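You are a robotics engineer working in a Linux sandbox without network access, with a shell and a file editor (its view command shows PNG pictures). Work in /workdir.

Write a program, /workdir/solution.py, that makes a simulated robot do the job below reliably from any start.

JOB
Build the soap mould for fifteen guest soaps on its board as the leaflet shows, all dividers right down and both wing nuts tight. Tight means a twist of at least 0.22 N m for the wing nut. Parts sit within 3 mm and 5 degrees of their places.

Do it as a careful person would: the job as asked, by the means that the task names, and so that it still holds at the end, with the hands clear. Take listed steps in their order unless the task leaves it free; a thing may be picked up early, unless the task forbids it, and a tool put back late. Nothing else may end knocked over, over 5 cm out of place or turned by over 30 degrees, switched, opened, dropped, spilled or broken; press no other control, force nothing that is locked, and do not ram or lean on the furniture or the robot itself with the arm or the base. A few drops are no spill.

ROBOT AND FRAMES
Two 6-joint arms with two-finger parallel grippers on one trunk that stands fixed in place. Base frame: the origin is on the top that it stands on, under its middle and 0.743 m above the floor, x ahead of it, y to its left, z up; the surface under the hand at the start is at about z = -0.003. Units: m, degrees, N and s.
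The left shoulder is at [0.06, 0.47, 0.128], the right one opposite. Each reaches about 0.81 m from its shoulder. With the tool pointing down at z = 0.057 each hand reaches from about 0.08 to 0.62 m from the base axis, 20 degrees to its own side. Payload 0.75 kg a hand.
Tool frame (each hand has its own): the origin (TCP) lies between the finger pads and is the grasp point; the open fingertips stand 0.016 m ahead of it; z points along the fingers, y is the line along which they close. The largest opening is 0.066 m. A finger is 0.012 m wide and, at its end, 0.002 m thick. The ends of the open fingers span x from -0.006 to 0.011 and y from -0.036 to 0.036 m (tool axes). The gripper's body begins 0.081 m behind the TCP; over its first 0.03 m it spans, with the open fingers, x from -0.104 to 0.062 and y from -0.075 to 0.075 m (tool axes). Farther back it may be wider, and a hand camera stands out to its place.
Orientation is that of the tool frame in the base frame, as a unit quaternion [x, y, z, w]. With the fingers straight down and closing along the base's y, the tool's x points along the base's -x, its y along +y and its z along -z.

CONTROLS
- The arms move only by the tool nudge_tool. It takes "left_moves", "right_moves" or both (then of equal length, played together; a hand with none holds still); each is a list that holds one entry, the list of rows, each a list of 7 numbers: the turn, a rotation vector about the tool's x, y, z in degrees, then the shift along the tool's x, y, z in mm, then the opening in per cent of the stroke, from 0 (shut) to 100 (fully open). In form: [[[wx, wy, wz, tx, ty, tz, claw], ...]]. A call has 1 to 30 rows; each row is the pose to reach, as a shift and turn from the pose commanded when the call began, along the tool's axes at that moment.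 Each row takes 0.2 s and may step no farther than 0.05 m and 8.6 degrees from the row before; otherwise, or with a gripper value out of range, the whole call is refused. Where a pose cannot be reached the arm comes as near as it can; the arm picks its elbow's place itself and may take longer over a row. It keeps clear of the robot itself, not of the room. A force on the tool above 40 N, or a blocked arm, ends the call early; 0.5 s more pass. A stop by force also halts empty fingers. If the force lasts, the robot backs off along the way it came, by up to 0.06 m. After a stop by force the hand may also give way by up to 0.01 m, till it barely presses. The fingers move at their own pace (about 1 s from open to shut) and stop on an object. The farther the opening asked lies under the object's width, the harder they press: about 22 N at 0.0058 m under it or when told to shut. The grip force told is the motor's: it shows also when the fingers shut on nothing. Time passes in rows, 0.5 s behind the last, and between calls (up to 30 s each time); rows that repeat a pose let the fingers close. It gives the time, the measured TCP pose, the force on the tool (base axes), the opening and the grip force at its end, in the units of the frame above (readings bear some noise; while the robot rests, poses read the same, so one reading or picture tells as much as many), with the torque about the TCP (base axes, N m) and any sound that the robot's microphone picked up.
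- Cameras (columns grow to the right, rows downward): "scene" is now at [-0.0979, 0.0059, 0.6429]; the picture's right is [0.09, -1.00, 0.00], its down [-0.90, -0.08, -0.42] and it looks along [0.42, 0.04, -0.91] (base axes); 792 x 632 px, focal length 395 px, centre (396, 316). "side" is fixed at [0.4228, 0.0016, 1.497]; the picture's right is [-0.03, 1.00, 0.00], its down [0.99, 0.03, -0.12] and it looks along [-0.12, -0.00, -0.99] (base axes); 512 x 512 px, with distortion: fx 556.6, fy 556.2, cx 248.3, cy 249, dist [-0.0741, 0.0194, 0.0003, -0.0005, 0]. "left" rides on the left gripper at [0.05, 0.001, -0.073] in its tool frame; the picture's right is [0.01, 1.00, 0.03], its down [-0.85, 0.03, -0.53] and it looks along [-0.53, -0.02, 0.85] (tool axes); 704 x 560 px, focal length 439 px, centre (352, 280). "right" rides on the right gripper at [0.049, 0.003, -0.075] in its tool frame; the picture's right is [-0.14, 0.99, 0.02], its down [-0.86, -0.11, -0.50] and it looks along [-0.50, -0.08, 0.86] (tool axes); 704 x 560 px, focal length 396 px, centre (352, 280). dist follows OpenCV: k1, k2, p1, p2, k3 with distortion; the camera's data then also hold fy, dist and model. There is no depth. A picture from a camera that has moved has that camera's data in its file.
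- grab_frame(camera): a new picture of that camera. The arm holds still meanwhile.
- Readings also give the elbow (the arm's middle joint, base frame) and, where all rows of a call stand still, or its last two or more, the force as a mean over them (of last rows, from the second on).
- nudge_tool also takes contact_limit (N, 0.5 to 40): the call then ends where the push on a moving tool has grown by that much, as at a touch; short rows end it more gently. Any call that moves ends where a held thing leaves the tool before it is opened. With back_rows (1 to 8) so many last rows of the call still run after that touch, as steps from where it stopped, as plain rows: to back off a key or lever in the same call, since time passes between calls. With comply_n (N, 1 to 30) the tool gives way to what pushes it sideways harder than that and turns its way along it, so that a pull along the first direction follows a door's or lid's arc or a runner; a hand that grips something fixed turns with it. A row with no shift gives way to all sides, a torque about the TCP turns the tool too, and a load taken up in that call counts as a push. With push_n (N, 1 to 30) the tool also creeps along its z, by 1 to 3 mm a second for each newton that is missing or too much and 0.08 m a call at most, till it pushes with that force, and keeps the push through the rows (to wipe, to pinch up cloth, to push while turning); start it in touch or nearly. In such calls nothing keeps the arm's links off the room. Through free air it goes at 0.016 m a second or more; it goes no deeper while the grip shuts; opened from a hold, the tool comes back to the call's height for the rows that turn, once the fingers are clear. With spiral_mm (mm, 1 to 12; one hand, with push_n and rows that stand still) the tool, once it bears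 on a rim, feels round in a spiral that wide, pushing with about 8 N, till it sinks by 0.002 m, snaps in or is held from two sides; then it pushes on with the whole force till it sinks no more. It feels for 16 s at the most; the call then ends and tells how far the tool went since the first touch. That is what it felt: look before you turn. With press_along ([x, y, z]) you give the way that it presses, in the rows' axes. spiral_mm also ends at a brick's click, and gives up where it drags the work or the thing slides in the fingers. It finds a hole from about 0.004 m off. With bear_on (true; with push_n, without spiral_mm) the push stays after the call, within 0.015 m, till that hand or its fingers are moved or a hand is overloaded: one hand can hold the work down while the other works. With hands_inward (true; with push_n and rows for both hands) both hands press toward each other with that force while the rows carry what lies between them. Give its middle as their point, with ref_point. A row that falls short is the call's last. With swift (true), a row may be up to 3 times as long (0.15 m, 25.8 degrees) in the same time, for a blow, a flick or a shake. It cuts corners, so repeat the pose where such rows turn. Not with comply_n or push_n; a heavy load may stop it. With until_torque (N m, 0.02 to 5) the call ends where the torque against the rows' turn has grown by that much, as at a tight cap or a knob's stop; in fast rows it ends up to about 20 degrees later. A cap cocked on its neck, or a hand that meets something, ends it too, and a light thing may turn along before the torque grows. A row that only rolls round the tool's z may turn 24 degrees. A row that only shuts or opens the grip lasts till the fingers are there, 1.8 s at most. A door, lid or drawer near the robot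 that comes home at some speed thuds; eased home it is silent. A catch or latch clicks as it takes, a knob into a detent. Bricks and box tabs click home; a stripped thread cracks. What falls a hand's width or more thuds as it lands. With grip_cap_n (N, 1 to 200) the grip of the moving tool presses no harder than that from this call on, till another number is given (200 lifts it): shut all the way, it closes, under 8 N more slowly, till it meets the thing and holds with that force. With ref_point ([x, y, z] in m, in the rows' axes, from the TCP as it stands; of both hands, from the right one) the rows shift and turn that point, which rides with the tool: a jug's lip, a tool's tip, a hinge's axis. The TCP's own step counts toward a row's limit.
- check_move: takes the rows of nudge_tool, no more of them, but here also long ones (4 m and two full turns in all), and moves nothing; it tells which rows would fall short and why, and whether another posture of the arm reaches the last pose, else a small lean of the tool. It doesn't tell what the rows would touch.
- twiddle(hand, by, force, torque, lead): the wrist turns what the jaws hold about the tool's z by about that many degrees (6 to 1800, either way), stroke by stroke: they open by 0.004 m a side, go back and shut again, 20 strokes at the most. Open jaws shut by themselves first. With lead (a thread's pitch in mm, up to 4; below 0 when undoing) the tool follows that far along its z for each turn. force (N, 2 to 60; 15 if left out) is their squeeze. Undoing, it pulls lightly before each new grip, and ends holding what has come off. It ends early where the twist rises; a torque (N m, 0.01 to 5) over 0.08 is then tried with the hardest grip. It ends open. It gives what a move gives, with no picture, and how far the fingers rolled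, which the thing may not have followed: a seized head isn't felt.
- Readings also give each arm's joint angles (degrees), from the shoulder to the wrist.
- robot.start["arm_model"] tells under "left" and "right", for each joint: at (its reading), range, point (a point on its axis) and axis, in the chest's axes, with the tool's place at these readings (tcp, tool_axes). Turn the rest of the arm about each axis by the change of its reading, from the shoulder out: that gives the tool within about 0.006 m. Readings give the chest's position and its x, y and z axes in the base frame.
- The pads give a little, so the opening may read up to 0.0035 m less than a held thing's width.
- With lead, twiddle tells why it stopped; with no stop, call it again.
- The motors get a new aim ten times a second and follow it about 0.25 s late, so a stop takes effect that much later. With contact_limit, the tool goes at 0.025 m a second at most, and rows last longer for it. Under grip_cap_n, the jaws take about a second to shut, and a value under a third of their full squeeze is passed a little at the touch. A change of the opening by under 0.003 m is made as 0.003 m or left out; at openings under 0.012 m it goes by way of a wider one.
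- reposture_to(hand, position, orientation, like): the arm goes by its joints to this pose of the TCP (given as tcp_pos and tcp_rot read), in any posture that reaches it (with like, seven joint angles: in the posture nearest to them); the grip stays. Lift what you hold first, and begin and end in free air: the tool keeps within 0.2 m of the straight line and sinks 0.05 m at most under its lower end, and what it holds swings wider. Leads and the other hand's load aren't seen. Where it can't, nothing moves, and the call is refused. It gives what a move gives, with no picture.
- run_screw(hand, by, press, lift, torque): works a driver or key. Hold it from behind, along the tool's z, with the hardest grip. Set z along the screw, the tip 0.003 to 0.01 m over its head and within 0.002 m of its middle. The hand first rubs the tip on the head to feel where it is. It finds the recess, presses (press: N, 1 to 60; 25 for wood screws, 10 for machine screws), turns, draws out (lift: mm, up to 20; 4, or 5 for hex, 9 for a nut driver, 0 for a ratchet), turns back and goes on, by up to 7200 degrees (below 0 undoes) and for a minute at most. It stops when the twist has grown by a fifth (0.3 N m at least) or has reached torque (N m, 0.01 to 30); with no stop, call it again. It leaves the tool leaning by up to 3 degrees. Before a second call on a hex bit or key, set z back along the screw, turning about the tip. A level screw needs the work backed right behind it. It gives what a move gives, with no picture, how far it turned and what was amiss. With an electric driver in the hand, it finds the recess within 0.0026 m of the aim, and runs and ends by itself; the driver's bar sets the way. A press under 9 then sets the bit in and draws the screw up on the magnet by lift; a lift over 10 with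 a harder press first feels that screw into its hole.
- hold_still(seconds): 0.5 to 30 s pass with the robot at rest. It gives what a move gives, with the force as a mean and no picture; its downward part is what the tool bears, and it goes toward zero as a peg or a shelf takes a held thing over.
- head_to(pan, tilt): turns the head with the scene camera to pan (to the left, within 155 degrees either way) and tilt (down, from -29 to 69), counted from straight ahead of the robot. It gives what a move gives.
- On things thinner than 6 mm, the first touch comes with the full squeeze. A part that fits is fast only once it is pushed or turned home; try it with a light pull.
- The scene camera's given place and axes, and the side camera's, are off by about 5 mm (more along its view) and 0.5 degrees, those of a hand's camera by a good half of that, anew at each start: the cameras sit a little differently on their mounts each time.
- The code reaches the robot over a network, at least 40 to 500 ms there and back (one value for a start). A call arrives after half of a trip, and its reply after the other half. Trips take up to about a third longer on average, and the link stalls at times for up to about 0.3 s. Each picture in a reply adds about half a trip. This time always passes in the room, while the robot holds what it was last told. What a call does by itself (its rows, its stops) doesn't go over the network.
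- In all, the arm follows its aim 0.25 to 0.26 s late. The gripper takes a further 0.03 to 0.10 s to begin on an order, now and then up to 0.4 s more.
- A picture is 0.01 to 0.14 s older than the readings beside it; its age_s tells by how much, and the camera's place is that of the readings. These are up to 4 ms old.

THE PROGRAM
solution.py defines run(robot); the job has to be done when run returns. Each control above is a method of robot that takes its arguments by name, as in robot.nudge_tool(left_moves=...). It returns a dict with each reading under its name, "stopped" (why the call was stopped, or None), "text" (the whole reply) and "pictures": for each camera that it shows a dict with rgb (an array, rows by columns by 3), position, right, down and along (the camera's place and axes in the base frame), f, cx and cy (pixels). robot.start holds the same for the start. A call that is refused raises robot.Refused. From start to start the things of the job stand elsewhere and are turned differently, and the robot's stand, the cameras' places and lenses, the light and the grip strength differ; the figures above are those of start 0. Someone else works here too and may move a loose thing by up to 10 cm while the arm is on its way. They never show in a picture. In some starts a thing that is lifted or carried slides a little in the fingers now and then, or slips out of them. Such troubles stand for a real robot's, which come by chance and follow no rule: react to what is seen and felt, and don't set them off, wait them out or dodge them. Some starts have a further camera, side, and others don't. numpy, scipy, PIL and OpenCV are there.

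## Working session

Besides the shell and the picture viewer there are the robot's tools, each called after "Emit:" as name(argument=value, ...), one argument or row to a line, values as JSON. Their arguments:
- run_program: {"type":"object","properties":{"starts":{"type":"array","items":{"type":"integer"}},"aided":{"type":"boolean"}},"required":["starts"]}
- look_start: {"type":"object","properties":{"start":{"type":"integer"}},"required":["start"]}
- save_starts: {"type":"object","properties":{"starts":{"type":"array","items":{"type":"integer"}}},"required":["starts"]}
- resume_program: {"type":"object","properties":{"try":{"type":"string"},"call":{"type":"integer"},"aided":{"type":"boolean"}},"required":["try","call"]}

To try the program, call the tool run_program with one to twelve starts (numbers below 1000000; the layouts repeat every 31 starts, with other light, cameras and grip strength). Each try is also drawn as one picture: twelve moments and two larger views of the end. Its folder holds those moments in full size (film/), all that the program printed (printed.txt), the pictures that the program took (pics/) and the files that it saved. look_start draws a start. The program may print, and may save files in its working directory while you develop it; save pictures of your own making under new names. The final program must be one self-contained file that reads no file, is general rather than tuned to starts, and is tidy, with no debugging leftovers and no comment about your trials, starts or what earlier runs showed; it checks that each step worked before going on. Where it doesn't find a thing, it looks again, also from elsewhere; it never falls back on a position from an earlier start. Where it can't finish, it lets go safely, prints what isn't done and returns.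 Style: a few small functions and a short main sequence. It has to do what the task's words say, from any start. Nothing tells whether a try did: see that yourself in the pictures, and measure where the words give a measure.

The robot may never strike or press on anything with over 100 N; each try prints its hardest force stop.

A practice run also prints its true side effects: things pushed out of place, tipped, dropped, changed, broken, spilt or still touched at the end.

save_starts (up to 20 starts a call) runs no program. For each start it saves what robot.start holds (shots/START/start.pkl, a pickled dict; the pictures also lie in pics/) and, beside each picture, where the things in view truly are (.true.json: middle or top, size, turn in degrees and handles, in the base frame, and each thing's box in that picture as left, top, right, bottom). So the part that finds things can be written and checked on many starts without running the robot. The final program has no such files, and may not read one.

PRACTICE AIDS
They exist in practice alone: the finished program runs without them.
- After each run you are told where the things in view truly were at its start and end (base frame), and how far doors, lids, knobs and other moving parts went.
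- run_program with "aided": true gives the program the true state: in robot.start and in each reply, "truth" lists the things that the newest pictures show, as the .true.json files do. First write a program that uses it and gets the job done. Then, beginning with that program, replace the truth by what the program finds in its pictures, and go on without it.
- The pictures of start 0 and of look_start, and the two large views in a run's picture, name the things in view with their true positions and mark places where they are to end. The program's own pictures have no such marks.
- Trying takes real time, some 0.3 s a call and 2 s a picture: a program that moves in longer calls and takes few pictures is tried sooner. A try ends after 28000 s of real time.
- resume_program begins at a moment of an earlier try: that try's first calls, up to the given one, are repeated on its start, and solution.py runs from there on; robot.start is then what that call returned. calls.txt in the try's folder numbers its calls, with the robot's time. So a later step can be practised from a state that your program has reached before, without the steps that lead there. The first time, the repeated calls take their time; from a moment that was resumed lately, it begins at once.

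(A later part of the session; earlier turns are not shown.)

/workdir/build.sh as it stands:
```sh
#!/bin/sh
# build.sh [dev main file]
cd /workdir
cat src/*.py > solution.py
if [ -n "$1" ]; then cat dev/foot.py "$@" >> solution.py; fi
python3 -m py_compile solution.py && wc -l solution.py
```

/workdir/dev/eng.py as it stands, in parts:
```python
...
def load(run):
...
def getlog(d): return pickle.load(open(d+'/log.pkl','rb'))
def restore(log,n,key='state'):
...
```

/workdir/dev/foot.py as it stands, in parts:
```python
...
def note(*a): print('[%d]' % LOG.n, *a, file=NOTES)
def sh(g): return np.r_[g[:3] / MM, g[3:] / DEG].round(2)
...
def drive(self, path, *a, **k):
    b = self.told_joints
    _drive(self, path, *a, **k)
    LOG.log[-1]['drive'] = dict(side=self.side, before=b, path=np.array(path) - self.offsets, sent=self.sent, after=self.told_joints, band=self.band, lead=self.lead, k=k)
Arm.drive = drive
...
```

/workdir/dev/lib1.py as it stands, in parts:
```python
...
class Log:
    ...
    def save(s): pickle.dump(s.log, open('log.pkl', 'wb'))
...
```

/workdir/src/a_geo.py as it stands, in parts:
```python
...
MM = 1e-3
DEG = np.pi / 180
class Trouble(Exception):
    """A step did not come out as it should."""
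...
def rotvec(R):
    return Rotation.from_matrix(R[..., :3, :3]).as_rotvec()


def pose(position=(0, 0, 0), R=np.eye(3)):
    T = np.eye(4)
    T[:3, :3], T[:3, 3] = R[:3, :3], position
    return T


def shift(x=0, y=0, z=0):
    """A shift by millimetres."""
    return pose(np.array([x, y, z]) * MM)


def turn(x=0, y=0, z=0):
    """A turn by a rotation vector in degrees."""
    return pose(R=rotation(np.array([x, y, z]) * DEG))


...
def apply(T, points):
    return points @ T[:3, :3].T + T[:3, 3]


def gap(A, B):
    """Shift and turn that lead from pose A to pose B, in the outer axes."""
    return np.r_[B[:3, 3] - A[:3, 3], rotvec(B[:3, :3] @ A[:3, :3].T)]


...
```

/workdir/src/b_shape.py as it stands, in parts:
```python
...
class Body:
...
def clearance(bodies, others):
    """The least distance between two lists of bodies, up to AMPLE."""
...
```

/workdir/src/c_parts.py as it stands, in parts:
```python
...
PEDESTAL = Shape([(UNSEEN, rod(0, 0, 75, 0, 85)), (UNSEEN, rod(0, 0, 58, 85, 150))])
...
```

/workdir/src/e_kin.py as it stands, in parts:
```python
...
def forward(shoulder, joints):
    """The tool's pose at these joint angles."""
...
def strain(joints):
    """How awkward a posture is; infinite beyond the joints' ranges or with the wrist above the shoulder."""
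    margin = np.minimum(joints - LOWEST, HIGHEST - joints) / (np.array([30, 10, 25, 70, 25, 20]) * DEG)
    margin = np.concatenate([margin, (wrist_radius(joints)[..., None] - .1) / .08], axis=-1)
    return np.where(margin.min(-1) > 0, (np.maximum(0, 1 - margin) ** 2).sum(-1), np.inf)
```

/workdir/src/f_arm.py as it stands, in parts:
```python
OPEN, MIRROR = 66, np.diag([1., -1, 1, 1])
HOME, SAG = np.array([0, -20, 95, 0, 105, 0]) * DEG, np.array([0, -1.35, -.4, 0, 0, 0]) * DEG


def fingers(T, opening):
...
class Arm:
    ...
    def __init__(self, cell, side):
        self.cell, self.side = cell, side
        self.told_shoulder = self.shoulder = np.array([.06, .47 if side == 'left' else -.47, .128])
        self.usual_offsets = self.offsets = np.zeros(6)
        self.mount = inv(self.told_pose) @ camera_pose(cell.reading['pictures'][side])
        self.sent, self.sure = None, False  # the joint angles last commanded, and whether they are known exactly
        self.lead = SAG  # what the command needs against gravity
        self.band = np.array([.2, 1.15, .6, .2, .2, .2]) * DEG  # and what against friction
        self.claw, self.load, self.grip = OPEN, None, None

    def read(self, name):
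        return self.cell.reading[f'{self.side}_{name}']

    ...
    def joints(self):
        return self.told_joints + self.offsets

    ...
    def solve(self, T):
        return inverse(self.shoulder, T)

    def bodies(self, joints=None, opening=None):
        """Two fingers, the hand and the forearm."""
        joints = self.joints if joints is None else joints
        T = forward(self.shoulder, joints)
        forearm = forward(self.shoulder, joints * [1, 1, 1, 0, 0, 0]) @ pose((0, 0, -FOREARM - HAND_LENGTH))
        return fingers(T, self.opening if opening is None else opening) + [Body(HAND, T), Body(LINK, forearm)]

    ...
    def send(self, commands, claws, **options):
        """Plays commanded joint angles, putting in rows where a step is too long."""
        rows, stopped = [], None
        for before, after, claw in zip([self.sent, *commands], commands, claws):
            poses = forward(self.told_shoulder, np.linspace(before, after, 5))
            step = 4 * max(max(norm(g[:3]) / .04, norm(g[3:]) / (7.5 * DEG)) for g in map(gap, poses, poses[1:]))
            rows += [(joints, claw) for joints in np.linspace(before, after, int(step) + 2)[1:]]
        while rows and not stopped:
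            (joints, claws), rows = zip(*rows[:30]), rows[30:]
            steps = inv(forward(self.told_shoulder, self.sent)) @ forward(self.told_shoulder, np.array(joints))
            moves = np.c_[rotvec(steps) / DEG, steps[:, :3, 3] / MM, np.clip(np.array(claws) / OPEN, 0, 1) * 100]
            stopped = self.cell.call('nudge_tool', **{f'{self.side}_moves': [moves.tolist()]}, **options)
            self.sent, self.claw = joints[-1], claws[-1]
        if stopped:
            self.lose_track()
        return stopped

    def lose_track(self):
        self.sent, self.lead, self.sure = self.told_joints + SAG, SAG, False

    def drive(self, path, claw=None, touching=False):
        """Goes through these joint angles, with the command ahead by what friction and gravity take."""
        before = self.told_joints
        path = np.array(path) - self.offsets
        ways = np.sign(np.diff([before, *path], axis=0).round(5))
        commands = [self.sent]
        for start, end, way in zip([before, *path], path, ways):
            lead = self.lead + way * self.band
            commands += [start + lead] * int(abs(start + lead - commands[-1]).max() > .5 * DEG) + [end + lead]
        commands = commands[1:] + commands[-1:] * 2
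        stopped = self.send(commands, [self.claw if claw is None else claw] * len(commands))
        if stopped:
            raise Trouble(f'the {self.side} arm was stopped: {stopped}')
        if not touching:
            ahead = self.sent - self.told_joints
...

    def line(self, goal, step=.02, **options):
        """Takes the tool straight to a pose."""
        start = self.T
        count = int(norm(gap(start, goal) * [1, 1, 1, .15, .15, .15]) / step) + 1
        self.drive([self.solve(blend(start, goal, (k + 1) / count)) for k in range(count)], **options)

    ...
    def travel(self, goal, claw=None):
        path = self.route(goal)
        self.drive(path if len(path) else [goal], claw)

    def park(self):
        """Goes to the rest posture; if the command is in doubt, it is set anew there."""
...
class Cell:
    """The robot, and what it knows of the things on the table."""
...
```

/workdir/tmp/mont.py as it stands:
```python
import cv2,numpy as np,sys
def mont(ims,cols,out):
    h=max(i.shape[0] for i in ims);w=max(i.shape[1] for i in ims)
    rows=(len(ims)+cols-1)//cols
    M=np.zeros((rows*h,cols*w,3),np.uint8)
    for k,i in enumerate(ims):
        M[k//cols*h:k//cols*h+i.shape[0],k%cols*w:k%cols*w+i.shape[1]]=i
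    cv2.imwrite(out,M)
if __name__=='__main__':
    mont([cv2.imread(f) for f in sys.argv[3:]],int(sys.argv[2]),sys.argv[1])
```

View /workdir/start0/pics/000_scene.png

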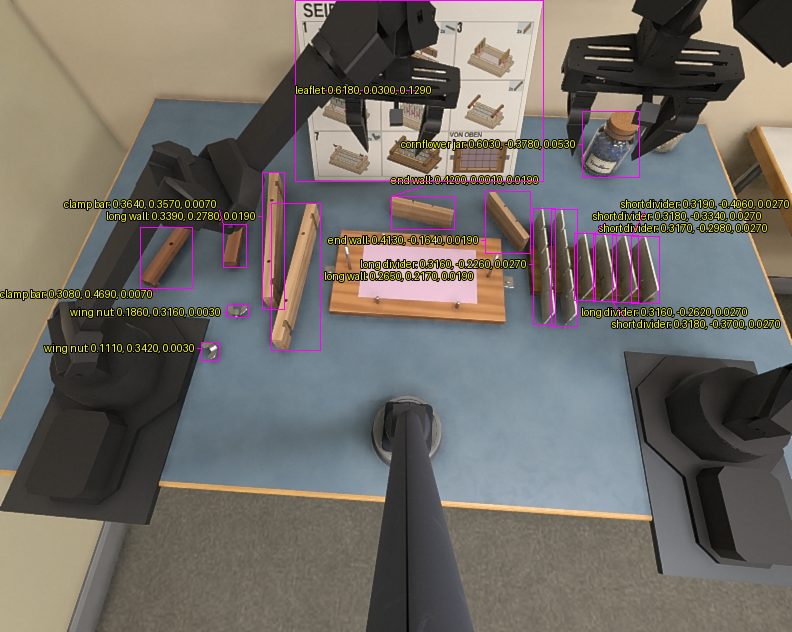

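```bash
cd /workdir && cat > dev/t.py <<'E'
import json,glob,numpy as np,collections
D=collections.defaultdict(list)
for i in range(31):
    seen={}
    for f in glob.glob(f'shots/{i}/pics/*.true.json'):
        for t in json.load(open(f))['things']:
            seen[(t['name'],tuple(np.round(t['centre'],3)))]=t
    for t in seen.values(): D[t['name']].append(list(t['centre'])+list(t['size']))
    print(i,len(seen),end='; ')
print()
np.set_printoptions(precision=3,suppress=True,linewidth=200)
for k,v in D.items():
    v=np.array(v);print(k,len(v),v.min(0),v.max(0))
E
python3 dev/t.py; cat dev/f2.py; ls tmp | head -50; python3 - <<'E'
import pickle
r=pickle.load(open('/workdir/shots/0/start.pkl','rb'))
print(r['arm_model']['right'])
E
```

```text
0 16; 1 16; 2 15; 3 15; 4 15; 5 14; 6 16; 7 16; 8 16; 9 14; 10 15; 11 15; 12 15; 13 15; 14 16; 15 16; 16 16; 17 15; 18 16; 19 16; 20 15; 21 15; 22 15; 23 15; 24 15; 25 15; 26 15; 27 16; 28 15; 29 15; 30 16; 
long wall 62 [ 0.034 -0.031  0.013  0.284  0.018  0.045] [0.514 0.414 0.022 0.284 0.018 0.045]
end wall 62 [ 0.061 -0.37   0.013  0.123  0.012  0.045] [0.557 0.405 0.022 0.123 0.012 0.045]
long divider 62 [ 0.251 -0.434  0.021  0.219  0.003  0.052] [ 0.389 -0.12   0.03   0.219  0.003  0.052]
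short divider 124 [ 0.22  -0.577  0.021  0.113  0.003  0.052] [ 0.418 -0.193  0.03   0.113  0.003  0.052]
clamp bar 62 [-0.012  0.158  0.001  0.024  0.172  0.021] [0.543 0.586 0.01  0.024 0.172 0.021]
wing nut 62 [ 0.041  0.043 -0.003  0.036  0.014  0.021] [0.441 0.559 0.008 0.036 0.014 0.021]
leaflet 27 [ 0.56  -0.156  0.123  0.42   0.193  0.265] [0.684 0.103 0.132 0.42  0.193 0.265]
cornflower jar 13 [ 0.496 -0.486  0.048  0.076  0.076  0.113] [ 0.694 -0.261  0.056  0.076  0.076  0.113]
soap flake jar 1 [ 0.682 -0.5    0.049  0.076  0.076  0.113] [ 0.682 -0.5    0.049  0.076  0.076  0.113]
from eng import *
from multiprocessing import Pool
SC=list(scenes(len(sys.argv)>1))
_f=Clues.find;LINE=[]
def find(self,shape,*a,**k):
    b,s=_f(self,shape,*a,**k)
    if b is not None:
        tc=np.array([t['centre'] for t in TR if SP.get(t['name']) is shape]+[[9,9,9]])
        if shape is FULL_RACK: tc=np.array([t['centre'] for t in TR if 'div' in t['name']]).mean(0)[None]
        LINE.append('%s%d%s'%(name_of(b)[0].lower(),s*100,'' if shape is LEAFLET or norm(tc-b.middle,axis=1).min()<.025 else 'X'))
    return b,s
Clues.find=find
def job(k):
    global TR
    n,w,TR,B,_=SC[k];t0=time.time();LINE.clear()
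    if n[0]=='s': c=Cell(Fake(pickle.load(open(f'/workdir/shots/{n[1:]}/start.pkl','rb'))))
    else: c=restore(getlog(glob.glob(f'/workdir/runs/00[78]_start{n}')[0]),4)
    find_fixtures(c,w);take_stock(c,w,STOCK)
    cv2.imwrite(f'/workdir/tmp/sv_{n}.png',wire(w,c.things(),1));pickle.dump([[(name_of(b),b.T) for b in l] for l in(c.loose,c.fixtures)],open(f'/workdir/tmp/sv_{n}.pkl','wb'))
    return n+' '+' '.join(LINE)+' n%d/%d t%d'%(len(c.loose),sum(t['name'] in SP for t in TR),time.time()-t0)
for l in Pool(2).map(job,range(len(SC))): print(l)
C.pkl
C2.pkl
C3.pkl
C4.pkl
boards.pkl
boards2.pkl
m.png
m0.png
m1.png
m2.png
mont.py
rl_0_28.png
rl_0_31.png
rl_0_34.png
rl_0_36.png
rl_0_38.png
rl_0_41.png
rl_0_43.png
rl_0_70.png
rl_0_73.png
rl_0_75.png
rl_12_29.png
rl_12_31.png
rl_12_34.png
rl_12_37.png
rl_12_39.png
rl_12_41.png
rl_12_43.png
rl_12_69.png
rl_12_71.png
rl_12_74.png
rl_13_28.png
rl_13_30.png
rl_13_33.png
rl_13_36.png
rl_13_38.png
rl_16_32.png
rl_16_34.png
rl_16_36.png
rl_16_39.png
rl_16_41.png
rl_16_43.png
rl_16_68.png
rl_16_70.png
rl_16_73.png
rl_16_75.png
rl_21_28.png
rl_21_30.png
rl_21_32.png
rl_21_34.png
{'at': [49.16, 1.2, 0.0, 71.88, 0.1, 107.63, 49.06], 'range': [[-175.0, 175.0], [-104.0, 70.0], [0.0, 0.0], [2.0, 178.0], [-175.0, 175.0], [-105.0, 126.0], [-175.0, 175.0]], 'point': [[0.06, -0.47, -0.048], [0.06, -0.47, 0.0], [0.06, -0.47, 0.0], [0.103, -0.4202, 0.2987], [0.2281, -0.2755, 0.357], [0.2907, -0.2031, 0.3861], [0.2897, -0.2039, 0.2813]], 'axis': [[0.0, 0.0, 1.0], [-0.7566, 0.6539, 0.0], [0.0, 0.0, 0.0], [-0.7566, 0.6539, 0.0], [0.6256, 0.7238, 0.2911], [-0.7569, 0.6535, 0.0016], [-0.0093, -0.0083, -0.9999]], 'slides': [False, False, False, False, False, False, False], 'tcp': [0.2889, -0.2047, 0.1863], 'tool_axes': [[-1.0, -0.0015, 0.0085], [-0.0016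, 1.0, -0.0083], [-0.0085, -0.0083, -0.9999]]}
```

```bash
cd /workdir && python3 - <<'E'
import pickle
log=pickle.load(open('/workdir/runs/008_start2/log.pkl','rb'))
for e in log:
    t=e['r'].get('text','')
    if 'reach' in t and e['name']!='start': print(t[:700]);print({k:v for k,v in e['r'].items() if k not in('text','pictures','truth')});break
print([e['r']['truth'][:2] for e in log if e['r'].get('truth')][1])
E
```

```text
clock: 120.0
left_tcp_pos: [0.2153, 0.4201, 0.0479]
left_tcp_rot: [0.601, 0.71, 0.253, -0.267]
left_force: [1.8, -1.2, 4.2]
left_moment: [-0.43, -0.1, -0.04]
left_opening: 0.066
left_grip_force: 0.0
left_joint angles: [47.5, 0.8, 0.0, 140.3, -24.5, 77.2, -19.1]
left_elbow: [0.1032, 0.423, 0.427]
left hand out of reach, approached as far as the arm can: row 22 (row 22: the arm would meet the robot's body; short by 0.004 m and 4.0 degrees)
right_tcp_pos: [0.3071, -0.4691, 0.3029]
right_tcp_rot: [0.002, 1.0, 0.0, -0.013]
right_force: [10.9, 0.8, 8.6]
right_moment: [0.04, 0.3, -0.03]
right_opening: 0.066
right_grip_force: 0.0
right_joint angles: [0.2, -18.6, 0.0, 94.9, 0.0, 105.2, 0.4]
right_elb
{'stopped': None, 'clock': 120.0, 'left_tcp_pos': [0.2153, 0.4201, 0.0479], 'left_tcp_rot': [0.601, 0.71, 0.253, -0.267], 'left_force': [1.8, -1.2, 4.2], 'left_moment': [-0.43, -0.1, -0.04], 'left_opening': 0.066, 'left_grip_force': 0.0, 'left_joint angles': [47.5, 0.8, 0.0, 140.3, -24.5, 77.2, -19.1], 'left_elbow': [0.1032, 0.423, 0.427], 'left hand out of reach, approached as far as the arm can': "row 22 (row 22: the arm would meet the robot's body; short by 0.004 m and 4.0 degrees)", 'right_tcp_pos': [0.3071, -0.4691, 0.3029], 'right_tcp_rot': [0.002, 1.0, 0.0, -0.013], 'right_force': [10.9, 0.8, 8.6], 'right_moment': [0.04, 0.3, -0.03], 'right_opening':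 0.066, 'right_grip_force': 0.0, 'right_joint angles': [0.2, -18.6, 0.0, 94.9, 0.0, 105.2, 0.4], 'right_elbow': [0.0209, -0.47, 0.4309], "left joints allow a turn about the tool's z of": [0.0, -130.0], 'chest position': [0.0001, -0.0, 0.1279], 'chest axes': [[1.0, 0.0, 0.0], [0.0, 1.0, 0.0], [0.0, 0.0, 1.0]], 'head pan, tilt': [-0.1, 64.0]}
[{'name': 'long wall', 'centre': [0.389, 0.291, 0.015], 'size': [0.284, 0.018, 0.045], 'yaw': -18.0, 'tilt': 0, 'foot_top_z': [-0.008, 0.037]}, {'name': 'end wall', 'centre': [0.435, 0.091, 0.015], 'size': [0.123, 0.012, 0.045], 'yaw': 130.0, 'tilt': 0, 'foot_top_z': [-0.008, 0.037]}]
```

```bash
cd /workdir && python3 - <<'E'
import re
s=open('src/f_arm.py').read()
s=s.replace('''HOME, SAG = np.array([0, -20, 95, 0, 105, 0]) * DEG, np.array([0, -1.35, -.4, 0, 0, 0]) * DEG

''','''HOME = np.array([0, -20, 95, 0, 105, 0]) * DEG


def drag(joints, ways=0):
    """By how much the command has to lead joints that move these ways, against gravity and friction."""
    heights = forward(0, joints + 1e-4 * np.eye(7, 6))[:, 2] @ [0, 0, -.12, 1]
    lever = (heights[6] - heights[:6]) / 1e-4
    gravity = [0, .16, -.16, 0, 0, 0] - lever * [0, 3.1, .7, 5.4, 3.1, 0]
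    friction = [.15, .19, .42, .17, .25, .18] + abs(lever) * [0, 1.93, .1, 0, 0, 0]
    return (gravity + ways * friction) * DEG

''')
s=s.replace('''        self.lead = SAG  # what the command needs against gravity
        self.band = np.array([.2, 1.15, .6, .2, .2, .2]) * DEG  # and what against friction
''','''        self.leads = np.zeros((3, 6))  # what joints that stand, rise or fall need beyond their usual drag
''')
a=s.index("        if stopped:\n            self.lose_track()");b=s.index("    def line(")
s=s[:a]+'''        if stopped:
            self.sent, self.sure = self.told_joints + drag(self.joints), False
        return stopped

    def drive(self, path, claw=None, touching=False):
        """Goes through these joint angles, with the command ahead by what friction and gravity take."""
        path = np.array([self.joints, *path]) - self.offsets
        ways = np.sign(np.diff(path, axis=0).round(5)).astype(int)
        self.leads[0] = .7 * (self.sent - path[0] - drag(path[0])) + .3 * self.leads[1:].mean(0)
        commands = [self.sent]
        for start, end, way in zip(path, path[1:], ways):
            lead = drag(end, way) + self.leads[way, range(6)]
            commands += [start + lead] * int(abs(start + lead - commands[-1]).max() > .5 * DEG) + [end + lead]
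        commands = commands[1:] + commands[-1:] * 2
        stopped = self.send(commands, [self.claw if claw is None else claw] * len(commands))
        if stopped:
            raise Trouble(f'the {self.side} arm was stopped: {stopped}')
        if not touching:
            self.leads[ways[-1], range(6)] += np.clip(path[-1] - self.told_joints, -.7 * DEG, .7 * DEG)

'''+s[b:]
s=s.replace('''            self.sent, self.claw = joints[-1], claws[-1]
''','''            stopped = stopped or ('out of reach' in self.cell.reading['text'] and 'out of reach')
            self.sent, self.claw = joints[-1], claws[-1]
''')
open('src/f_arm.py','w').write(s)
s=open('dev/foot.py').read()
s=s.replace("band=self.band, lead=self.lead,","leads=self.leads.copy(),")
open('dev/foot.py','w').write(s)
E
cat > dev/m2.py <<'E'
def main(robot):
    cell = Cell(robot)
    for arm in cell.arms: arm.park()
    rng = np.random.default_rng(int(abs(robot.start['left_tcp_pos'][0]) * 1e4))
    arm = cell.arms[0]
    # self-collision map
    out = []
    while len(out) < 150:
        r, a = rng.uniform(.07, .22), rng.uniform(-120, 60) * DEG
        T = pose(arm.shoulder * [1, 1, 0] + [r * np.cos(a), r * np.sin(a), rng.uniform(.015, .14)]) @ turn(z=a / DEG) @ turn(x=rng.uniform(-30, 30)) @ turn(y=180 + rng.uniform(-10, 50)) @ turn(z=rng.uniform(-170, 170))
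        q = arm.solve(T)
        if not np.isfinite(strain(q)): continue
        steps = inv(forward(arm.told_shoulder, arm.sent)) @ forward(arm.told_shoulder, np.array([np.r_[q[0] / 2, HOME[1:5], q[5] / 2], np.r_[q[0], HOME[1:5], q[5]], (q + np.r_[q[0], HOME[1:5], q[5]]) / 2, q]))
        moves = np.c_[rotvec(steps) / DEG, steps[:, :3, 3] / MM, np.full(4, 50)]
        try: t = robot.check_move(left_moves=[moves.tolist()])['text']
        except robot.Refused as e: t = 'REFUSED ' + str(e)
        out.append((q, t))
    pickle.dump(out, open('self.pkl', 'wb'))
    for arm in cell.arms:
        for k in range(4):
            T = pose([.3 + rng.uniform(-.05, .05), rng.uniform(0, .15) * np.sign(arm.shoulder[1]), .13]) @ turn(y=180) @ turn(z=rng.uniform(-30, 30))
            arm.travel(arm.solve(T @ shift(z=-20)))
            for j in range(3):
                G = T @ shift(*rng.normal(0, 1, 3)) @ turn(z=rng.normal(0, .5))
                E = []
                for i in range(6):
                    if k % 2 == 0 or (i == 0 and j == 0): arm.drive([arm.solve(G)])
                    else:
                        q = arm.joints
                        J = np.array([gap(arm.T, t) for t in forward(arm.shoulder, q + 1e-4 * np.eye(6)[3:])]).T / 1e-4
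                        q[3:] += np.linalg.solve(J[[0, 1, 5]], gap(arm.T, G)[[0, 1, 5]])
                        arm.drive([q])
                    g = sh(gap(G, arm.T)); E.append('%.2f/%.1f' % (norm(g[:2]), abs(g[5])))
                note(arm.side, 'all' if k % 2 == 0 else 'wrist', *E, g)
        arm.park()
E
./build.sh dev/m2.py
```

```text
985 solution.py
```

Emit:
run_program(
  starts=[0,1,2],
)

```text
start 0: the program ran to its end; ended at 250 s after 306 calls; force stops 0; side effects: none; picture: runs/009_start0/film.png
truly, at the start (base frame, m): long wall middle [0.265, 0.217, 0.019], turned -2.0 degrees; end wall middle [0.42, 0.001, 0.019], turned 78.0 degrees; long wall middle [0.339, 0.278, 0.019], turned 10.0 degrees; end wall middle [0.413, -0.164, 0.019], turned 31.0 degrees; long divider middle [0.316, -0.226, 0.027], turned 1.0 degrees; long divider middle [0.316, -0.262, 0.027], turned 1.0 degrees; short divider middle [0.317, -0.298, 0.027], turned 1.0 degrees; short divider middle [0.318, -0.334, 0.027], turned 1.0 degrees; short divider middle [0.318, -0.37, 0.027], turned 1.0 degrees; short divider middle [0.319, -0.406, 0.027], turned 1.0 degrees; clamp bar middle [0.364, 0.357, 0.007], turned 95.0 degrees; clamp bar middle [0.308, 0.469, 0.007], turned 76.0 degrees; wing nut middle [0.111, 0.342, 0.003], turned -139.0 degrees; wing nut middle [0.186, 0.316, 0.003], turned 96.0 degrees; leaflet middle [0.618, 0.03, 0.129], turned -85.0 degrees; cornflower jar middle [0.603, -0.378, 0.053], turned -115.0 degrees
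truly, at the end (base frame, m): long wall middle [0.265, 0.217, 0.019], turned -2.0 degrees; end wall middle [0.42, 0.001, 0.019], turned 78.0 degrees; long wall middle [0.339, 0.278, 0.019], turned 10.0 degrees; end wall middle [0.413, -0.164, 0.019], turned 31.0 degrees; long divider middle [0.316, -0.226, 0.027], turned 1.0 degrees; long divider middle [0.316, -0.262, 0.027], turned 1.0 degrees; short divider middle [0.317, -0.298, 0.027], turned 1.0 degrees; short divider middle [0.318, -0.334, 0.027], turned 1.0 degrees; short divider middle [0.318, -0.37, 0.027], turned 1.0 degrees; short divider middle [0.319, -0.406, 0.027], turned 1.0 degrees; clamp bar middle [0.364, 0.357, 0.007], turned 95.0 degrees; clamp bar middle [0.308, 0.469, 0.007], turned 76.0 degrees; wing nut middle [0.111, 0.342, 0.003], turned -139.0 degrees; wing nut middle [0.186, 0.316, 0.003], turned 96.0 degrees; cornflower jar middle [0.603, -0.378, 0.053], turned -115.0 degrees

start 1: the program ran to its end; ended at 247 s after 307 calls; force stops 0; side effects: none; picture: runs/009_start1/film.png
truly, at the start (base frame, m): long wall middle [0.363, 0.206, 0.022], turned -9.0 degrees; end wall middle [0.431, 0.107, 0.022], turned 129.0 degrees; long wall middle [0.336, 0.272, 0.022], turned -176.0 degrees; end wall middle [0.484, -0.03, 0.022], turned -99.0 degrees; long divider middle [0.314, -0.236, 0.03], turned -2.0 degrees; long divider middle [0.312, -0.272, 0.03], turned -2.0 degrees; short divider middle [0.311, -0.308, 0.03], turned -2.0 degrees; short divider middle [0.31, -0.344, 0.03], turned -2.0 degrees; short divider middle [0.309, -0.38, 0.03], turned -2.0 degrees; short divider middle [0.308, -0.416, 0.03], turned -2.0 degrees; clamp bar middle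 [0.499, 0.406, 0.01], turned 80.0 degrees; clamp bar middle [0.273, 0.462, 0.01], turned -30.0 degrees; wing nut middle [0.193, 0.125, 0.006], turned 89.0 degrees; wing nut middle [0.052, 0.26, 0.006], turned 64.0 degrees; leaflet middle [0.643, -0.032, 0.132], turned -91.0 degrees; cornflower jar middle [0.652, -0.413, 0.056], turned -31.0 degrees
truly, at the end (base frame, m): long wall middle [0.363, 0.206, 0.022], turned -9.0 degrees; end wall middle [0.431, 0.107, 0.022], turned 129.0 degrees; long wall middle [0.336, 0.272, 0.022], turned -176.0 degrees; end wall middle [0.484, -0.03, 0.022], turned -99.0 degrees; long divider middle [0.314, -0.236, 0.03], turned -2.0 degrees; long divider middle [0.312, -0.272, 0.03], turned -2.0 degrees; short divider middle [0.311, -0.308, 0.03], turned -2.0 degrees; short divider middle [0.31, -0.344, 0.03], turned -2.0 degrees; short divider middle [0.309, -0.38, 0.03], turned -2.0 degrees; short divider middle [0.308, -0.416, 0.03], turned -2.0 degrees; clamp bar middle [0.499, 0.406, 0.01], turned 80.0 degrees; clamp bar middle [0.273, 0.462, 0.01], turned -30.0 degrees; wing nut middle [0.193, 0.125, 0.006], turned 89.0 degrees; wing nut middle [0.052, 0.26, 0.006], turned 64.0 degrees; cornflower jar middle [0.652, -0.413, 0.056], turned -31.0 degrees

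start 2: the program ran to its end; ended at 240 s after 306 calls; force stops 0; side effects: none; picture: runs/009_start2/film.png
truly, at the start (base frame, m): long wall middle [0.389, 0.291, 0.015], turned -18.0 degrees; end wall middle [0.435, 0.091, 0.015], turned 130.0 degrees; long wall middle [0.438, 0.379, 0.015], turned -5.0 degrees; end wall middle [0.449, -0.057, 0.015], turned 14.0 degrees; long divider middle [0.317, -0.122, 0.022], turned -2.0 degrees; long divider middle [0.316, -0.158, 0.022], turned -2.0 degrees; short divider middle [0.315, -0.194, 0.022], turned -2.0 degrees; short divider middle [0.314, -0.23, 0.022], turned -2.0 degrees; short divider middle [0.313, -0.266, 0.022], turned -2.0 degrees; short divider middle [0.312, -0.302, 0.022], turned -2.0 degrees; clamp bar middle [0.405, 0.426, 0.003], turned -91.0 degrees; clamp bar middle [0.437, 0.547, 0.003], turned -5.0 degrees; wing nut middle [0.196, 0.5, -0.001], turned 35.0 degrees; wing nut middle [0.181, 0.554, -0.001], turned -29.0 degrees; leaflet middle [0.638, 0.092, 0.125], turned -91.0 degrees
truly, at the end (base frame, m): long wall middle [0.389, 0.291, 0.015], turned -18.0 degrees; end wall middle [0.435, 0.091, 0.015], turned 130.0 degrees; long wall middle [0.438, 0.379, 0.015], turned -5.0 degrees; end wall middle [0.449, -0.057, 0.015], turned 14.0 degrees; long divider middle [0.317, -0.122, 0.022], turned -2.0 degrees; long divider middle [0.316, -0.158, 0.022], turned -2.0 degrees; short divider middle [0.315, -0.194, 0.022], turned -2.0 degrees; short divider middle [0.314, -0.23, 0.022], turned -2.0 degrees; short divider middle [0.313, -0.266, 0.022], turned -2.0 degrees; short divider middle [0.312, -0.302, 0.022], turned -2.0 degrees; clamp bar middle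 [0.405, 0.426, 0.003], turned -91.0 degrees; clamp bar middle [0.437, 0.547, 0.003], turned -5.0 degrees; wing nut middle [0.196, 0.5, -0.001], turned 35.0 degrees; wing nut middle [0.181, 0.554, -0.001], turned -29.0 degrees
```

```bash
cd /workdir && cat runs/009_start0/notes.txt; cut -c1-75 runs/009_start1/notes.txt; cat > dev/t.py <<'E'
from eng import *
D=sum([pickle.load(open(f,'rb')) for f in glob.glob('/workdir/runs/009*/self.pkl')],[])
import collections,re
print(collections.Counter(re.sub(r'[-\d.]+','#',t)[:200] for q,t in D).most_common(6))
E
cd dev && python3 t.py
```

```text
[159] left all 0.66/0.2 1.15/0.0 1.91/0.2 1.16/0.0 0.91/0.0 0.91/0.0 [ 0.65 -0.64 -0.91  0.02 -0.11 -0.01]
[165] left all 0.30/0.4 0.35/0.3 0.29/0.1 0.30/0.1 0.36/0.0 0.35/0.0 [ 0.35 -0.04  0.31  0.33 -0.52 -0.02]
[171] left all 0.94/0.3 1.23/0.0 1.02/0.2 0.95/0.2 0.19/0.1 1.43/0.0 [-1.4   0.31  0.01  0.07  0.25 -0.02]
[178] left wrist 0.75/0.2 0.75/0.2 0.62/0.2 0.62/0.1 0.75/0.0 0.55/0.0 [-0.09 -0.54 -0.02 -0.34 -0.35 -0.01]
[184] left wrist 1.11/0.2 1.12/0.0 0.92/0.1 0.36/0.1 0.36/0.1 0.36/0.5 [-0.3   0.19  1.18  0.34 -0.11  0.46]
[190] left wrist 0.72/0.4 1.80/0.1 0.62/0.1 0.62/0.1 1.17/0.3 1.17/0.2 [-0.54  1.04  1.14  0.01 -0.69  0.17]
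[197] left all 1.83/0.1 0.77/0.2 1.33/0.1 0.73/0.1 0.89/0.2 1.48/0.1 [ 0.16  1.47 -0.88  0.09  0.13  0.11]
[203] left all 1.44/0.1 1.02/0.2 1.54/0.2 0.39/0.2 1.80/0.1 0.78/0.5 [-0.05  0.78 -1.02  0.11  0.02 -0.54]
[209] left all 0.63/0.2 1.64/0.0 1.58/0.3 1.16/0.2 1.23/0.3 1.02/0.2 [-0.64  0.79 -0.14  0.21  0.15 -0.18]
[216] left wrist 1.38/0.0 0.54/0.1 1.17/0.1 0.43/0.1 0.65/0.0 0.09/0.0 [ 0.07 -0.06  0.33 -0.09  0.33 -0.02]
[222] left wrist 1.62/0.2 1.62/0.2 1.33/0.2 1.16/0.1 1.15/0.1 1.16/0.1 [-0.68  0.94  0.83 -0.25  0.06 -0.05]
[228] left wrist 0.86/0.5 0.52/0.0 1.42/0.2 0.94/0.2 1.19/0.0 0.79/0.1 [-0.79  0.01 -0.57 -0.37  0.97 -0.14]
[236] right all 0.44/0.2 0.74/0.4 1.32/0.4 0.51/0.4 0.65/0.1 0.44/0.1 [-0.41  0.17  0.86  0.12  0.1  -0.08]
[242] right all 0.39/0.4 1.00/0.1 0.29/0.2 0.18/0.2 0.50/0.1 0.87/0.1 [ 0.48 -0.72 -1.68 -0.35 -0.08 -0.06]
[248] right all 1.34/0.4 0.39/0.2 0.65/0.2 0.52/0.2 1.06/0.2 0.65/0.0 [ 0.61 -0.22  0.86  0.01  0.11  0.03]
[255] right wrist 1.12/0.0 0.53/0.0 0.51/0.2 1.09/0.2 0.60/0.2 0.38/0.2 [ 0.25  0.29  0.81  0.24  0.1  -0.22]
[261] right wrist 0.21/0.1 1.31/0.1 0.56/0.1 0.72/0.1 0.59/0.1 0.36/0.0 [ 0.22  0.29  0.47  0.05  0.57 -0.03]
[267] right wrist 0.47/0.0 0.51/0.0 0.73/0.0 0.73/0.0 0.89/0.1 0.37/0.1 [ 0.03  0.37  1.93 -0.08  0.47  0.13]
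[274] right all 1.01/0.1 0.73/0.2 0.76/0.1 0.73/0.1 0.60/0.2 0.42/0.2 [ 0.42  0.03 -2.9  -0.11 -0.02 -0.18]
[280] right all 0.46/0.4 0.46/0.3 0.40/0.3 0.15/0.1 1.30/0.1 0.21/0.1 [-0.05  0.2  -0.07  0.04 -0.23  0.07]
[286] right all 1.10/0.2 0.58/0.1 0.88/0.2 0.16/0.2 0.93/0.2 1.08/0.2 [-0.56 -0.92 -1.18 -0.02  0.11  0.17]
[293] right wrist 0.54/0.3 0.58/0.1 0.44/0.1 0.22/0.3 0.87/0.1 0.87/0.1 [-0.69  0.53  1.2   0.43  0.38  0.05]
[299] right wrist 0.90/0.2 0.90/0.2 0.47/0.0 0.47/0.0 1.03/0.0 0.56/0.0 [ 0.52 -0.22  2.69 -1.07  0.36 -0.02]
[305] right wrist 1.18/0.4 0.84/0.4 0.84/0.3 0.97/0.2 0.83/0.2 0.82/0.2 [-0.68  0.46  3.02 -0.27  0.44 -0.16]
[306] wall 141 cpu 2 clock 250.1
[159] left all 0.03/0.1 0.45/0.0 1.73/0.0 0.21/0.0 0.20/0.0 0.25/0.1 [ 0.19
[165] left all 0.86/0.2 1.06/0.2 0.80/0.1 0.20/0.2 0.64/0.2 0.80/0.1 [-0.42
[171] left all 1.09/0.1 0.73/0.1 0.31/0.1 0.31/0.1 1.19/0.1 1.13/0.1 [-0.67
[178] left wrist 0.60/0.2 0.14/0.3 0.14/0.1 0.14/0.1 1.18/0.1 0.26/0.0 [-0.
[184] left wrist 0.59/0.3 0.59/0.1 1.40/0.2 0.83/0.2 1.33/0.0 0.52/0.1 [-0.
[190] left wrist 0.77/0.1 0.77/0.1 0.77/0.1 0.70/0.1 1.25/0.1 0.58/0.3 [-0.
[197] left all 0.48/0.2 0.55/0.2 0.52/0.2 0.53/0.2 0.69/0.2 0.48/0.1 [ 0.48
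[203] left all 0.58/0.1 0.25/0.1 0.27/0.1 0.11/0.1 0.47/0.0 0.38/0.0 [-0.19
[209] left all 1.12/0.0 0.52/0.0 0.70/0.1 0.51/0.1 1.01/0.1 1.73/0.1 [ 1.7 
[216] left wrist 1.20/0.1 0.69/0.3 2.00/0.1 0.13/0.1 0.13/0.1 0.13/0.1 [ 0.
[222] left wrist 0.88/0.3 0.49/0.3 0.49/0.0 0.52/0.0 1.11/0.0 1.11/0.0 [-0.
[228] left wrist 0.54/0.3 0.47/0.2 0.83/0.1 0.49/0.4 0.49/0.1 2.28/0.3 [-1.
[237] right all 1.62/0.1 1.50/0.4 0.78/0.0 0.88/0.1 0.67/0.1 0.60/0.1 [-0.5
[243] right all 0.28/0.2 1.08/0.3 1.41/0.2 0.24/0.2 2.83/0.4 0.77/0.1 [-0.5
[249] right all 0.56/0.3 0.25/0.2 0.86/0.0 1.47/0.0 0.56/0.0 0.95/0.0 [ 0.6
[256] right wrist 0.83/0.3 0.41/0.2 0.47/0.1 0.67/0.1 1.26/0.0 0.47/0.2 [-0
[262] right wrist 1.36/0.2 0.93/0.0 0.82/0.5 0.63/0.1 0.63/0.0 0.63/0.0 [-0
[268] right wrist 0.91/0.2 0.77/0.2 0.67/0.1 0.32/0.1 1.38/0.2 0.19/0.2 [ 0
[275] right all 0.49/0.2 1.15/0.2 0.45/0.2 0.34/0.2 1.18/0.2 0.30/0.1 [ 0.1
[281] right all 1.77/0.2 0.98/0.2 1.00/0.1 1.34/0.1 0.63/0.1 0.54/0.1 [-0.2
[287] right all 1.12/0.0 0.42/0.1 1.03/0.1 0.31/0.1 0.92/0.1 0.80/0.1 [ 0.1
[294] right wrist 1.04/0.0 1.69/0.1 0.81/0.2 0.53/0.1 0.58/0.1 0.07/0.4 [-0
[300] right wrist 1.04/0.2 0.34/0.2 0.82/0.1 0.62/0.1 1.68/0.3 0.56/0.1 [-0
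[306] right wrist 0.25/0.1 0.53/0.1 0.19/0.3 1.05/0.3 0.84/0.2 1.05/0.4 [ 0
[307] wall 140 cpu 2 clock 247.2
[('every row is in reach', 261), ("left hand would fall short: row # (row #: the arm would meet the robot's body; short by # m and # degrees; no clear posture reaches the last pose from here)", 113), ('left hand would fall short: row #, #, # (row #: joint # at its end (# is at the shoulder); short by # m and # degrees; another posture of the arm reaches the last pose)', 31), ("left hand would fall short: row # (row #: the arm would meet the robot's body; short by # m and # degrees; no clear posture reaches the last pose from here; it does with the tool turned by [#, #, #] d", 27), ('left hand would fall short: row #, #, # (row #: joint # at its end (# is at the shoulder); short by # m and # degrees; no clear posture reaches the last pose from here)', 13), ('left hand would fall short: row #, #, # (row #: joint # at its end (# is at the shoulder); short by # m and # degrees; no clear posture reaches the last pose from here; it does with the tool turned by', 4)]
```

```bash
cd /workdir && cat > dev/t.py <<'E'
from eng import *
log=getlog('/workdir/runs/009_start0')
q0=None
for n in list(range(173,191))+list(range(217,229)):
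    d=log[n].get('drive')
    if not d: continue
    print(n,'want',(d['path'][-1]-d['before'])[3:]/DEG,'got',(d['after']-d['before'])/DEG,'lag0',(d['sent']-d['before'])[3:]/DEG,'lag1',(d['sent']-d['after'])[3:]/DEG)
E
cd dev && python3 t.py | sed 's/  */ /g'
```

```text
173 want [ 0. -3.48 0.06] got [-0.2 0.25 3.39 0.03 -3.8 0.25] lag0 [ 0.15 -3.68 0.36] lag1 [0.12 0.11 0.1 ]
174 want [ 0.06 -0.21 -0.25] got [ 0. 0.01 0.04 0. -0.05 -0. ] lag0 [ 0.24 -0.09 -0.2 ] lag1 [ 0.24 -0.04 -0.2 ]
175 want [ 0.06 -0.21 -0.25] got [ 0.01 -0.06 0.09 0.23 -0.32 -0.49] lag0 [ 0.3 -0.25 -0.45] lag1 [0.08 0.08 0.04]
176 want [-0.18 -0. 0.25] got [ 0. -0. 0. -0. -0. 0.34] lag0 [-0.2 0.08 0.36] lag1 [-0.2 0.08 0.01]
177 want [-0.18 -0. -0.09] got [-0.02 0.04 -0.12 -0.23 -0.05 -0.1 ] lag0 [-0.38 0.08 -0.05] lag1 [-0.15 0.12 0.04]
178 want [ 0.1 0.19 -0.02] got [-0.03 0.01 -0.02 0.07 0.1 -0.04] lag0 [0.17 0.07 0.02] lag1 [ 0.11 -0.04 0.06]
179 want [0.21 0.59 0.88] got [ 0.04 -0.05 0.11 0.36 0.25 0.67] lag0 [0.32 0.56 0.89] lag1 [-0.04 0.31 0.23]
180 want [-0.24 0.21 0.27] got [-0.01 0.09 -0.19 -0.44 0.67 0.29] lag0 [-0.4 0.52 0.5 ] lag1 [ 0.05 -0.15 0.21]
181 want [ 0.23 -0.23 -0.04] got [-0.04 -0.04 0.07 0.26 -0.06 0.03] lag0 [ 0.19 -0.1 0.03] lag1 [-0.06 -0.04 -0.01]
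182 want [ 0.07 -0.25 -0.13] got [-0. -0. -0.01 0.03 -0.14 -0.01] lag0 [ 0. -0.29 -0.13] lag1 [-0.03 -0.15 -0.13]
183 want [ 0.04 -0.09 -0.12] got [0. 0. 0. 0. 0. 0.] lag0 [ 0.01 -0.25 -0.25] lag1 [ 0.01 -0.25 -0.25]
184 want [ 0.04 -0.09 -0.12] got [ 0. 0. -0. -0. 0. -0.57] lag0 [ 0.05 -0.34 -0.37] lag1 [ 0.05 -0.34 0.2 ]
185 want [ 0.33 -0.76 -0.69] got [ 0.08 0.01 0.01 0.03 -0.59 -0.15] lag0 [ 0.38 -1.11 -0.49] lag1 [ 0.35 -0.52 -0.34]
186 want [ 0.1 -0.18 -0.42] got [-0.09 -0.04 0.07 0.32 -0.79 -0.61] lag0 [ 0.45 -0.7 -0.76] lag1 [ 0.13 0.09 -0.15]
187 want [-0.01 0.52 0.06] got [ 0.03 0.04 -0.04 0. 0.42 0.04] lag0 [0.04 0.36 0.27] lag1 [ 0.04 -0.06 0.23]
188 want [-0.09 0.15 0.07] got [0. 0. 0. 0. 0. 0.] lag0 [-0.05 0.1 0.3 ] lag1 [-0.05 0.1 0.3 ]
189 want [-0.09 0.15 0.07] got [ 0.01 -0.12 0.19 -0.07 0.25 0.36] lag0 [-0.14 0.25 0.37] lag1 [-0.07 0. 0. ]
190 want [-0.04 -0.33 -0.29] got [-0. 0. -0. 0. 0. -0.46] lag0 [-0.11 -0.24 -0.44] lag1 [-0.12 -0.25 0.02]
217 want [ 0.27 -0.59 0.7 ] got [-0.01 0.03 0.01 0.07 -0.18 0.92] lag0 [ 0.32 -0.66 0.91] lag1 [ 0.24 -0.48 -0.01]
218 want [ 0.21 -0.42 -0.23] got [-0.02 -0.04 0.08 0.3 -0.99 -0.44] lag0 [ 0.45 -0.89 -0.46] lag1 [ 0.15 0.09 -0.02]
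219 want [-0.06 0.46 0.18] got [-0.01 0.01 -0.02 0.04 0.12 -0.01] lag0 [0.01 0.47 0.17] lag1 [-0.03 0.35 0.18]
220 want [-0.08 0.37 0.18] got [ 0.07 -0.02 -0.02 -0.26 0.74 0.35] lag0 [-0.1 0.73 0.37] lag1 [ 0.16 -0.01 0.02]
221 want [ 0.02 -0.33 -0.06] got [-0.07 -0.02 0.03 0.11 -0.05 -0.2 ] lag0 [ 0.17 -0.24 -0.08] lag1 [ 0.06 -0.19 0.12]
222 want [ 0.06 -0.32 0.05] got [ 0.07 0.02 -0.03 -0.11 0.05 0.2 ] lag0 [ 0.12 -0.52 0.07] lag1 [ 0.23 -0.56 -0.13]
223 want [-0.63 0.22 -0.6 ] got [-0.02 0.04 -0.01 -0.48 -0. -0.15] lag0 [-0.47 0.21 -0.48] lag1 [ 0.01 0.21 -0.33]
224 want [-0.1 0.23 -0.48] got [-0. -0.08 0.11 -0.04 0.23 -0.47] lag0 [-0.09 0.43 -0.81] lag1 [-0.05 0.21 -0.35]
225 want [-0.06 -0.14 -0.01] got [-0.04 0.02 -0.05 0.08 -0.48 -0.3 ] lag0 [-0.11 -0.7 -0.36] lag1 [-0.19 -0.22 -0.06]
226 want [-0.05 0.4 0.23] got [ 0.01 0.01 -0.01 -0.07 0.15 0.02] lag0 [-0.24 0.61 0.1 ] lag1 [-0.17 0.46 0.07]
227 want [-0. 0.27 0.22] got [ 0.07 0.03 -0.08 -0.44 0.56 0.4 ] lag0 [-0.17 0.73 0.3 ] lag1 [ 0.28 0.17 -0.1 ]
228 want [ 0.29 -0.19 -0.08] got [-0.01 0.02 -0.02 0.11 -0.04 0.08] lag0 [ 0.52 -0.41 -0.14] lag1 [ 0.4 -0.37 -0.22]
```

```bash
cd /workdir && cat > dev/m2.py <<'E'
def main(robot):
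    cell = Cell(robot)
    for arm in cell.arms: arm.park()
    rng = np.random.default_rng(int(abs(robot.start['left_tcp_pos'][0]) * 1e4))
    P = dict(A=[-1.2, -1.2, 0, 0, 0], B=[-1.2, -1.2, -.8, -.4, 0, 0, 0], C=[-2, -2, -1, 0, 0, 0], D=[1, -1, .8, -.65, .5, -.4, .3, -.2, .1, 0, 0], E=[1, -1, 0, 0, 0], F=[.7, -.7, .7, -.7, 0, 0, 0], G=[1, -1, -.7, -.4, -.2, -.1, 0, 0, 0])
    for arm in cell.arms:
        T = pose([.3 + rng.uniform(-.05, .05), rng.uniform(0, .15) * np.sign(arm.shoulder[1]), .13]) @ turn(y=180) @ turn(z=rng.uniform(-30, 30))
        arm.travel(arm.solve(T)); c = arm.sent
        for w in ([0, 0, 0, 1, 1.3, 1], [.7, 2, 1.4, 1, 1.3, 1]):
            for k, p in P.items():
                if w[0] and k in 'BC': continue
                L = []; G = []
                for i in range(7):
                    g = c + rng.normal(0, .15, 6) * DEG * np.sign(w)
                    arm.send([g + s * DEG * np.array(w) for s in p], [arm.claw] * len(p))
                    L.append((g - arm.told_joints) / DEG); G.append(sh(gap(forward(arm.shoulder, g), arm.T)))
                note(arm.side, k, w[0], 'sd', np.std(L[1:], 0), 'mean', np.mean(L[1:], 0)[3:], 'xyz', np.std(G[1:], 0)[[0, 1, 2, 5]])
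        arm.park()
E
./build.sh dev/m2.py; cat > dev/t.py <<'E'
from eng import *
D=sum([pickle.load(open(f,'rb')) for f in glob.glob('/workdir/runs/009*/self.pkl')],[])
c=restore(getlog('/workdir/runs/009_start0'),-1,'end');a=c.arms[0]
R=[]
for q,t in D:
    if 'joint' in t: continue
    B=a.bodies(q,33);P=np.vstack([apply(b.T,b.shape.feelers) for b in B[:3]])-a.shoulder*[1,1,0]
    T=forward(a.shoulder,q)
    R.append(('body' in t,clearance(B[:3],[Body(PEDESTAL,pose(a.shoulder*[1,1,0]))])/MM,q[2]/DEG,norm(T[:2,3]-a.shoulder[:2])/MM,T[2,3]/MM,q[0]/DEG,q[4]/DEG,q[5]/DEG,*(T[:2,3]-a.shoulder[:2])/MM))
R=np.array(R);np.save('/workdir/tmp/self.npy',R)
im=np.full((500,1000,3),255,np.uint8)
for r in R:
    col=(0,0,255) if r[0] else (0,160,0)
    cv2.circle(im,(int(r[3]*2),int(480-r[4]*3)),3,col,-1)
    cv2.circle(im,(int(500+(r[2]-110)*7),int(250+r[7]*1.4)),3,col,-1)
cv2.imwrite('/workdir/tmp/m.png',im)
E
cd dev; python3 t.py
```

```text
968 solution.py
```

Emit:
run_program(
  starts=[0,1],
)

```text
start 0: the program ran to its end; ended at 394 s after 174 calls; force stops 0; side effects: none; picture: runs/010_start0/film.png
truly, at the start (base frame, m): long wall middle [0.265, 0.217, 0.019], turned -2.0 degrees; end wall middle [0.42, 0.001, 0.019], turned 78.0 degrees; long wall middle [0.339, 0.278, 0.019], turned 10.0 degrees; end wall middle [0.413, -0.164, 0.019], turned 31.0 degrees; long divider middle [0.316, -0.226, 0.027], turned 1.0 degrees; long divider middle [0.316, -0.262, 0.027], turned 1.0 degrees; short divider middle [0.317, -0.298, 0.027], turned 1.0 degrees; short divider middle [0.318, -0.334, 0.027], turned 1.0 degrees; short divider middle [0.318, -0.37, 0.027], turned 1.0 degrees; short divider middle [0.319, -0.406, 0.027], turned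 1.0 degrees; clamp bar middle [0.364, 0.357, 0.007], turned 95.0 degrees; clamp bar middle [0.308, 0.469, 0.007], turned 76.0 degrees; wing nut middle [0.111, 0.342, 0.003], turned -139.0 degrees; wing nut middle [0.186, 0.316, 0.003], turned 96.0 degrees; leaflet middle [0.618, 0.03, 0.129], turned -85.0 degrees; cornflower jar middle [0.603, -0.378, 0.053], turned -115.0 degrees
truly, at the end (base frame, m): long wall middle [0.265, 0.217, 0.019], turned -2.0 degrees; end wall middle [0.42, 0.001, 0.019], turned 78.0 degrees; long wall middle [0.339, 0.278, 0.019], turned 10.0 degrees; end wall middle [0.413, -0.164, 0.019], turned 31.0 degrees; long divider middle [0.316, -0.226, 0.027], turned 1.0 degrees; long divider middle [0.316, -0.262, 0.027], turned 1.0 degrees; short divider middle [0.317, -0.298, 0.027], turned 1.0 degrees; short divider middle [0.318, -0.334, 0.027], turned 1.0 degrees; short divider middle [0.318, -0.37, 0.027], turned 1.0 degrees; short divider middle [0.319, -0.406, 0.027], turned 1.0 degrees; clamp bar middle [0.364, 0.357, 0.007], turned 95.0 degrees; clamp bar middle [0.308, 0.469, 0.007], turned 76.0 degrees; wing nut middle [0.111, 0.342, 0.003], turned -139.0 degrees; wing nut middle [0.186, 0.316, 0.003], turned 96.0 degrees; cornflower jar middle [0.603, -0.378, 0.053], turned -115.0 degrees

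start 1: the program ran to its end; ended at 391 s after 174 calls; force stops 0; side effects: none; picture: runs/010_start1/film.png
truly, at the start (base frame, m): long wall middle [0.363, 0.206, 0.022], turned -9.0 degrees; end wall middle [0.431, 0.107, 0.022], turned 129.0 degrees; long wall middle [0.336, 0.272, 0.022], turned -176.0 degrees; end wall middle [0.484, -0.03, 0.022], turned -99.0 degrees; long divider middle [0.314, -0.236, 0.03], turned -2.0 degrees; long divider middle [0.312, -0.272, 0.03], turned -2.0 degrees; short divider middle [0.311, -0.308, 0.03], turned -2.0 degrees; short divider middle [0.31, -0.344, 0.03], turned -2.0 degrees; short divider middle [0.309, -0.38, 0.03], turned -2.0 degrees; short divider middle [0.308, -0.416, 0.03], turned -2.0 degrees; clamp bar middle [0.499, 0.406, 0.01], turned 80.0 degrees; clamp bar middle [0.273, 0.462, 0.01], turned -30.0 degrees; wing nut middle [0.193, 0.125, 0.006], turned 89.0 degrees; wing nut middle [0.052, 0.26, 0.006], turned 64.0 degrees; leaflet middle [0.643, -0.032, 0.132], turned -91.0 degrees; cornflower jar middle [0.652, -0.413, 0.056], turned -31.0 degrees
truly, at the end (base frame, m): long wall middle [0.363, 0.206, 0.022], turned -9.0 degrees; end wall middle [0.431, 0.107, 0.022], turned 129.0 degrees; long wall middle [0.336, 0.272, 0.022], turned -176.0 degrees; end wall middle [0.484, -0.03, 0.022], turned -99.0 degrees; long divider middle [0.314, -0.236, 0.03], turned -2.0 degrees; long divider middle [0.312, -0.272, 0.03], turned -2.0 degrees; short divider middle [0.311, -0.308, 0.03], turned -2.0 degrees; short divider middle [0.31, -0.344, 0.03], turned -2.0 degrees; short divider middle [0.309, -0.38, 0.03], turned -2.0 degrees; short divider middle [0.308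, -0.416, 0.03], turned -2.0 degrees; clamp bar middle [0.499, 0.406, 0.01], turned 80.0 degrees; clamp bar middle [0.273, 0.462, 0.01], turned -30.0 degrees; wing nut middle [0.193, 0.125, 0.006], turned 89.0 degrees; wing nut middle [0.052, 0.26, 0.006], turned 64.0 degrees; cornflower jar middle [0.652, -0.413, 0.056], turned -31.0 degrees
```

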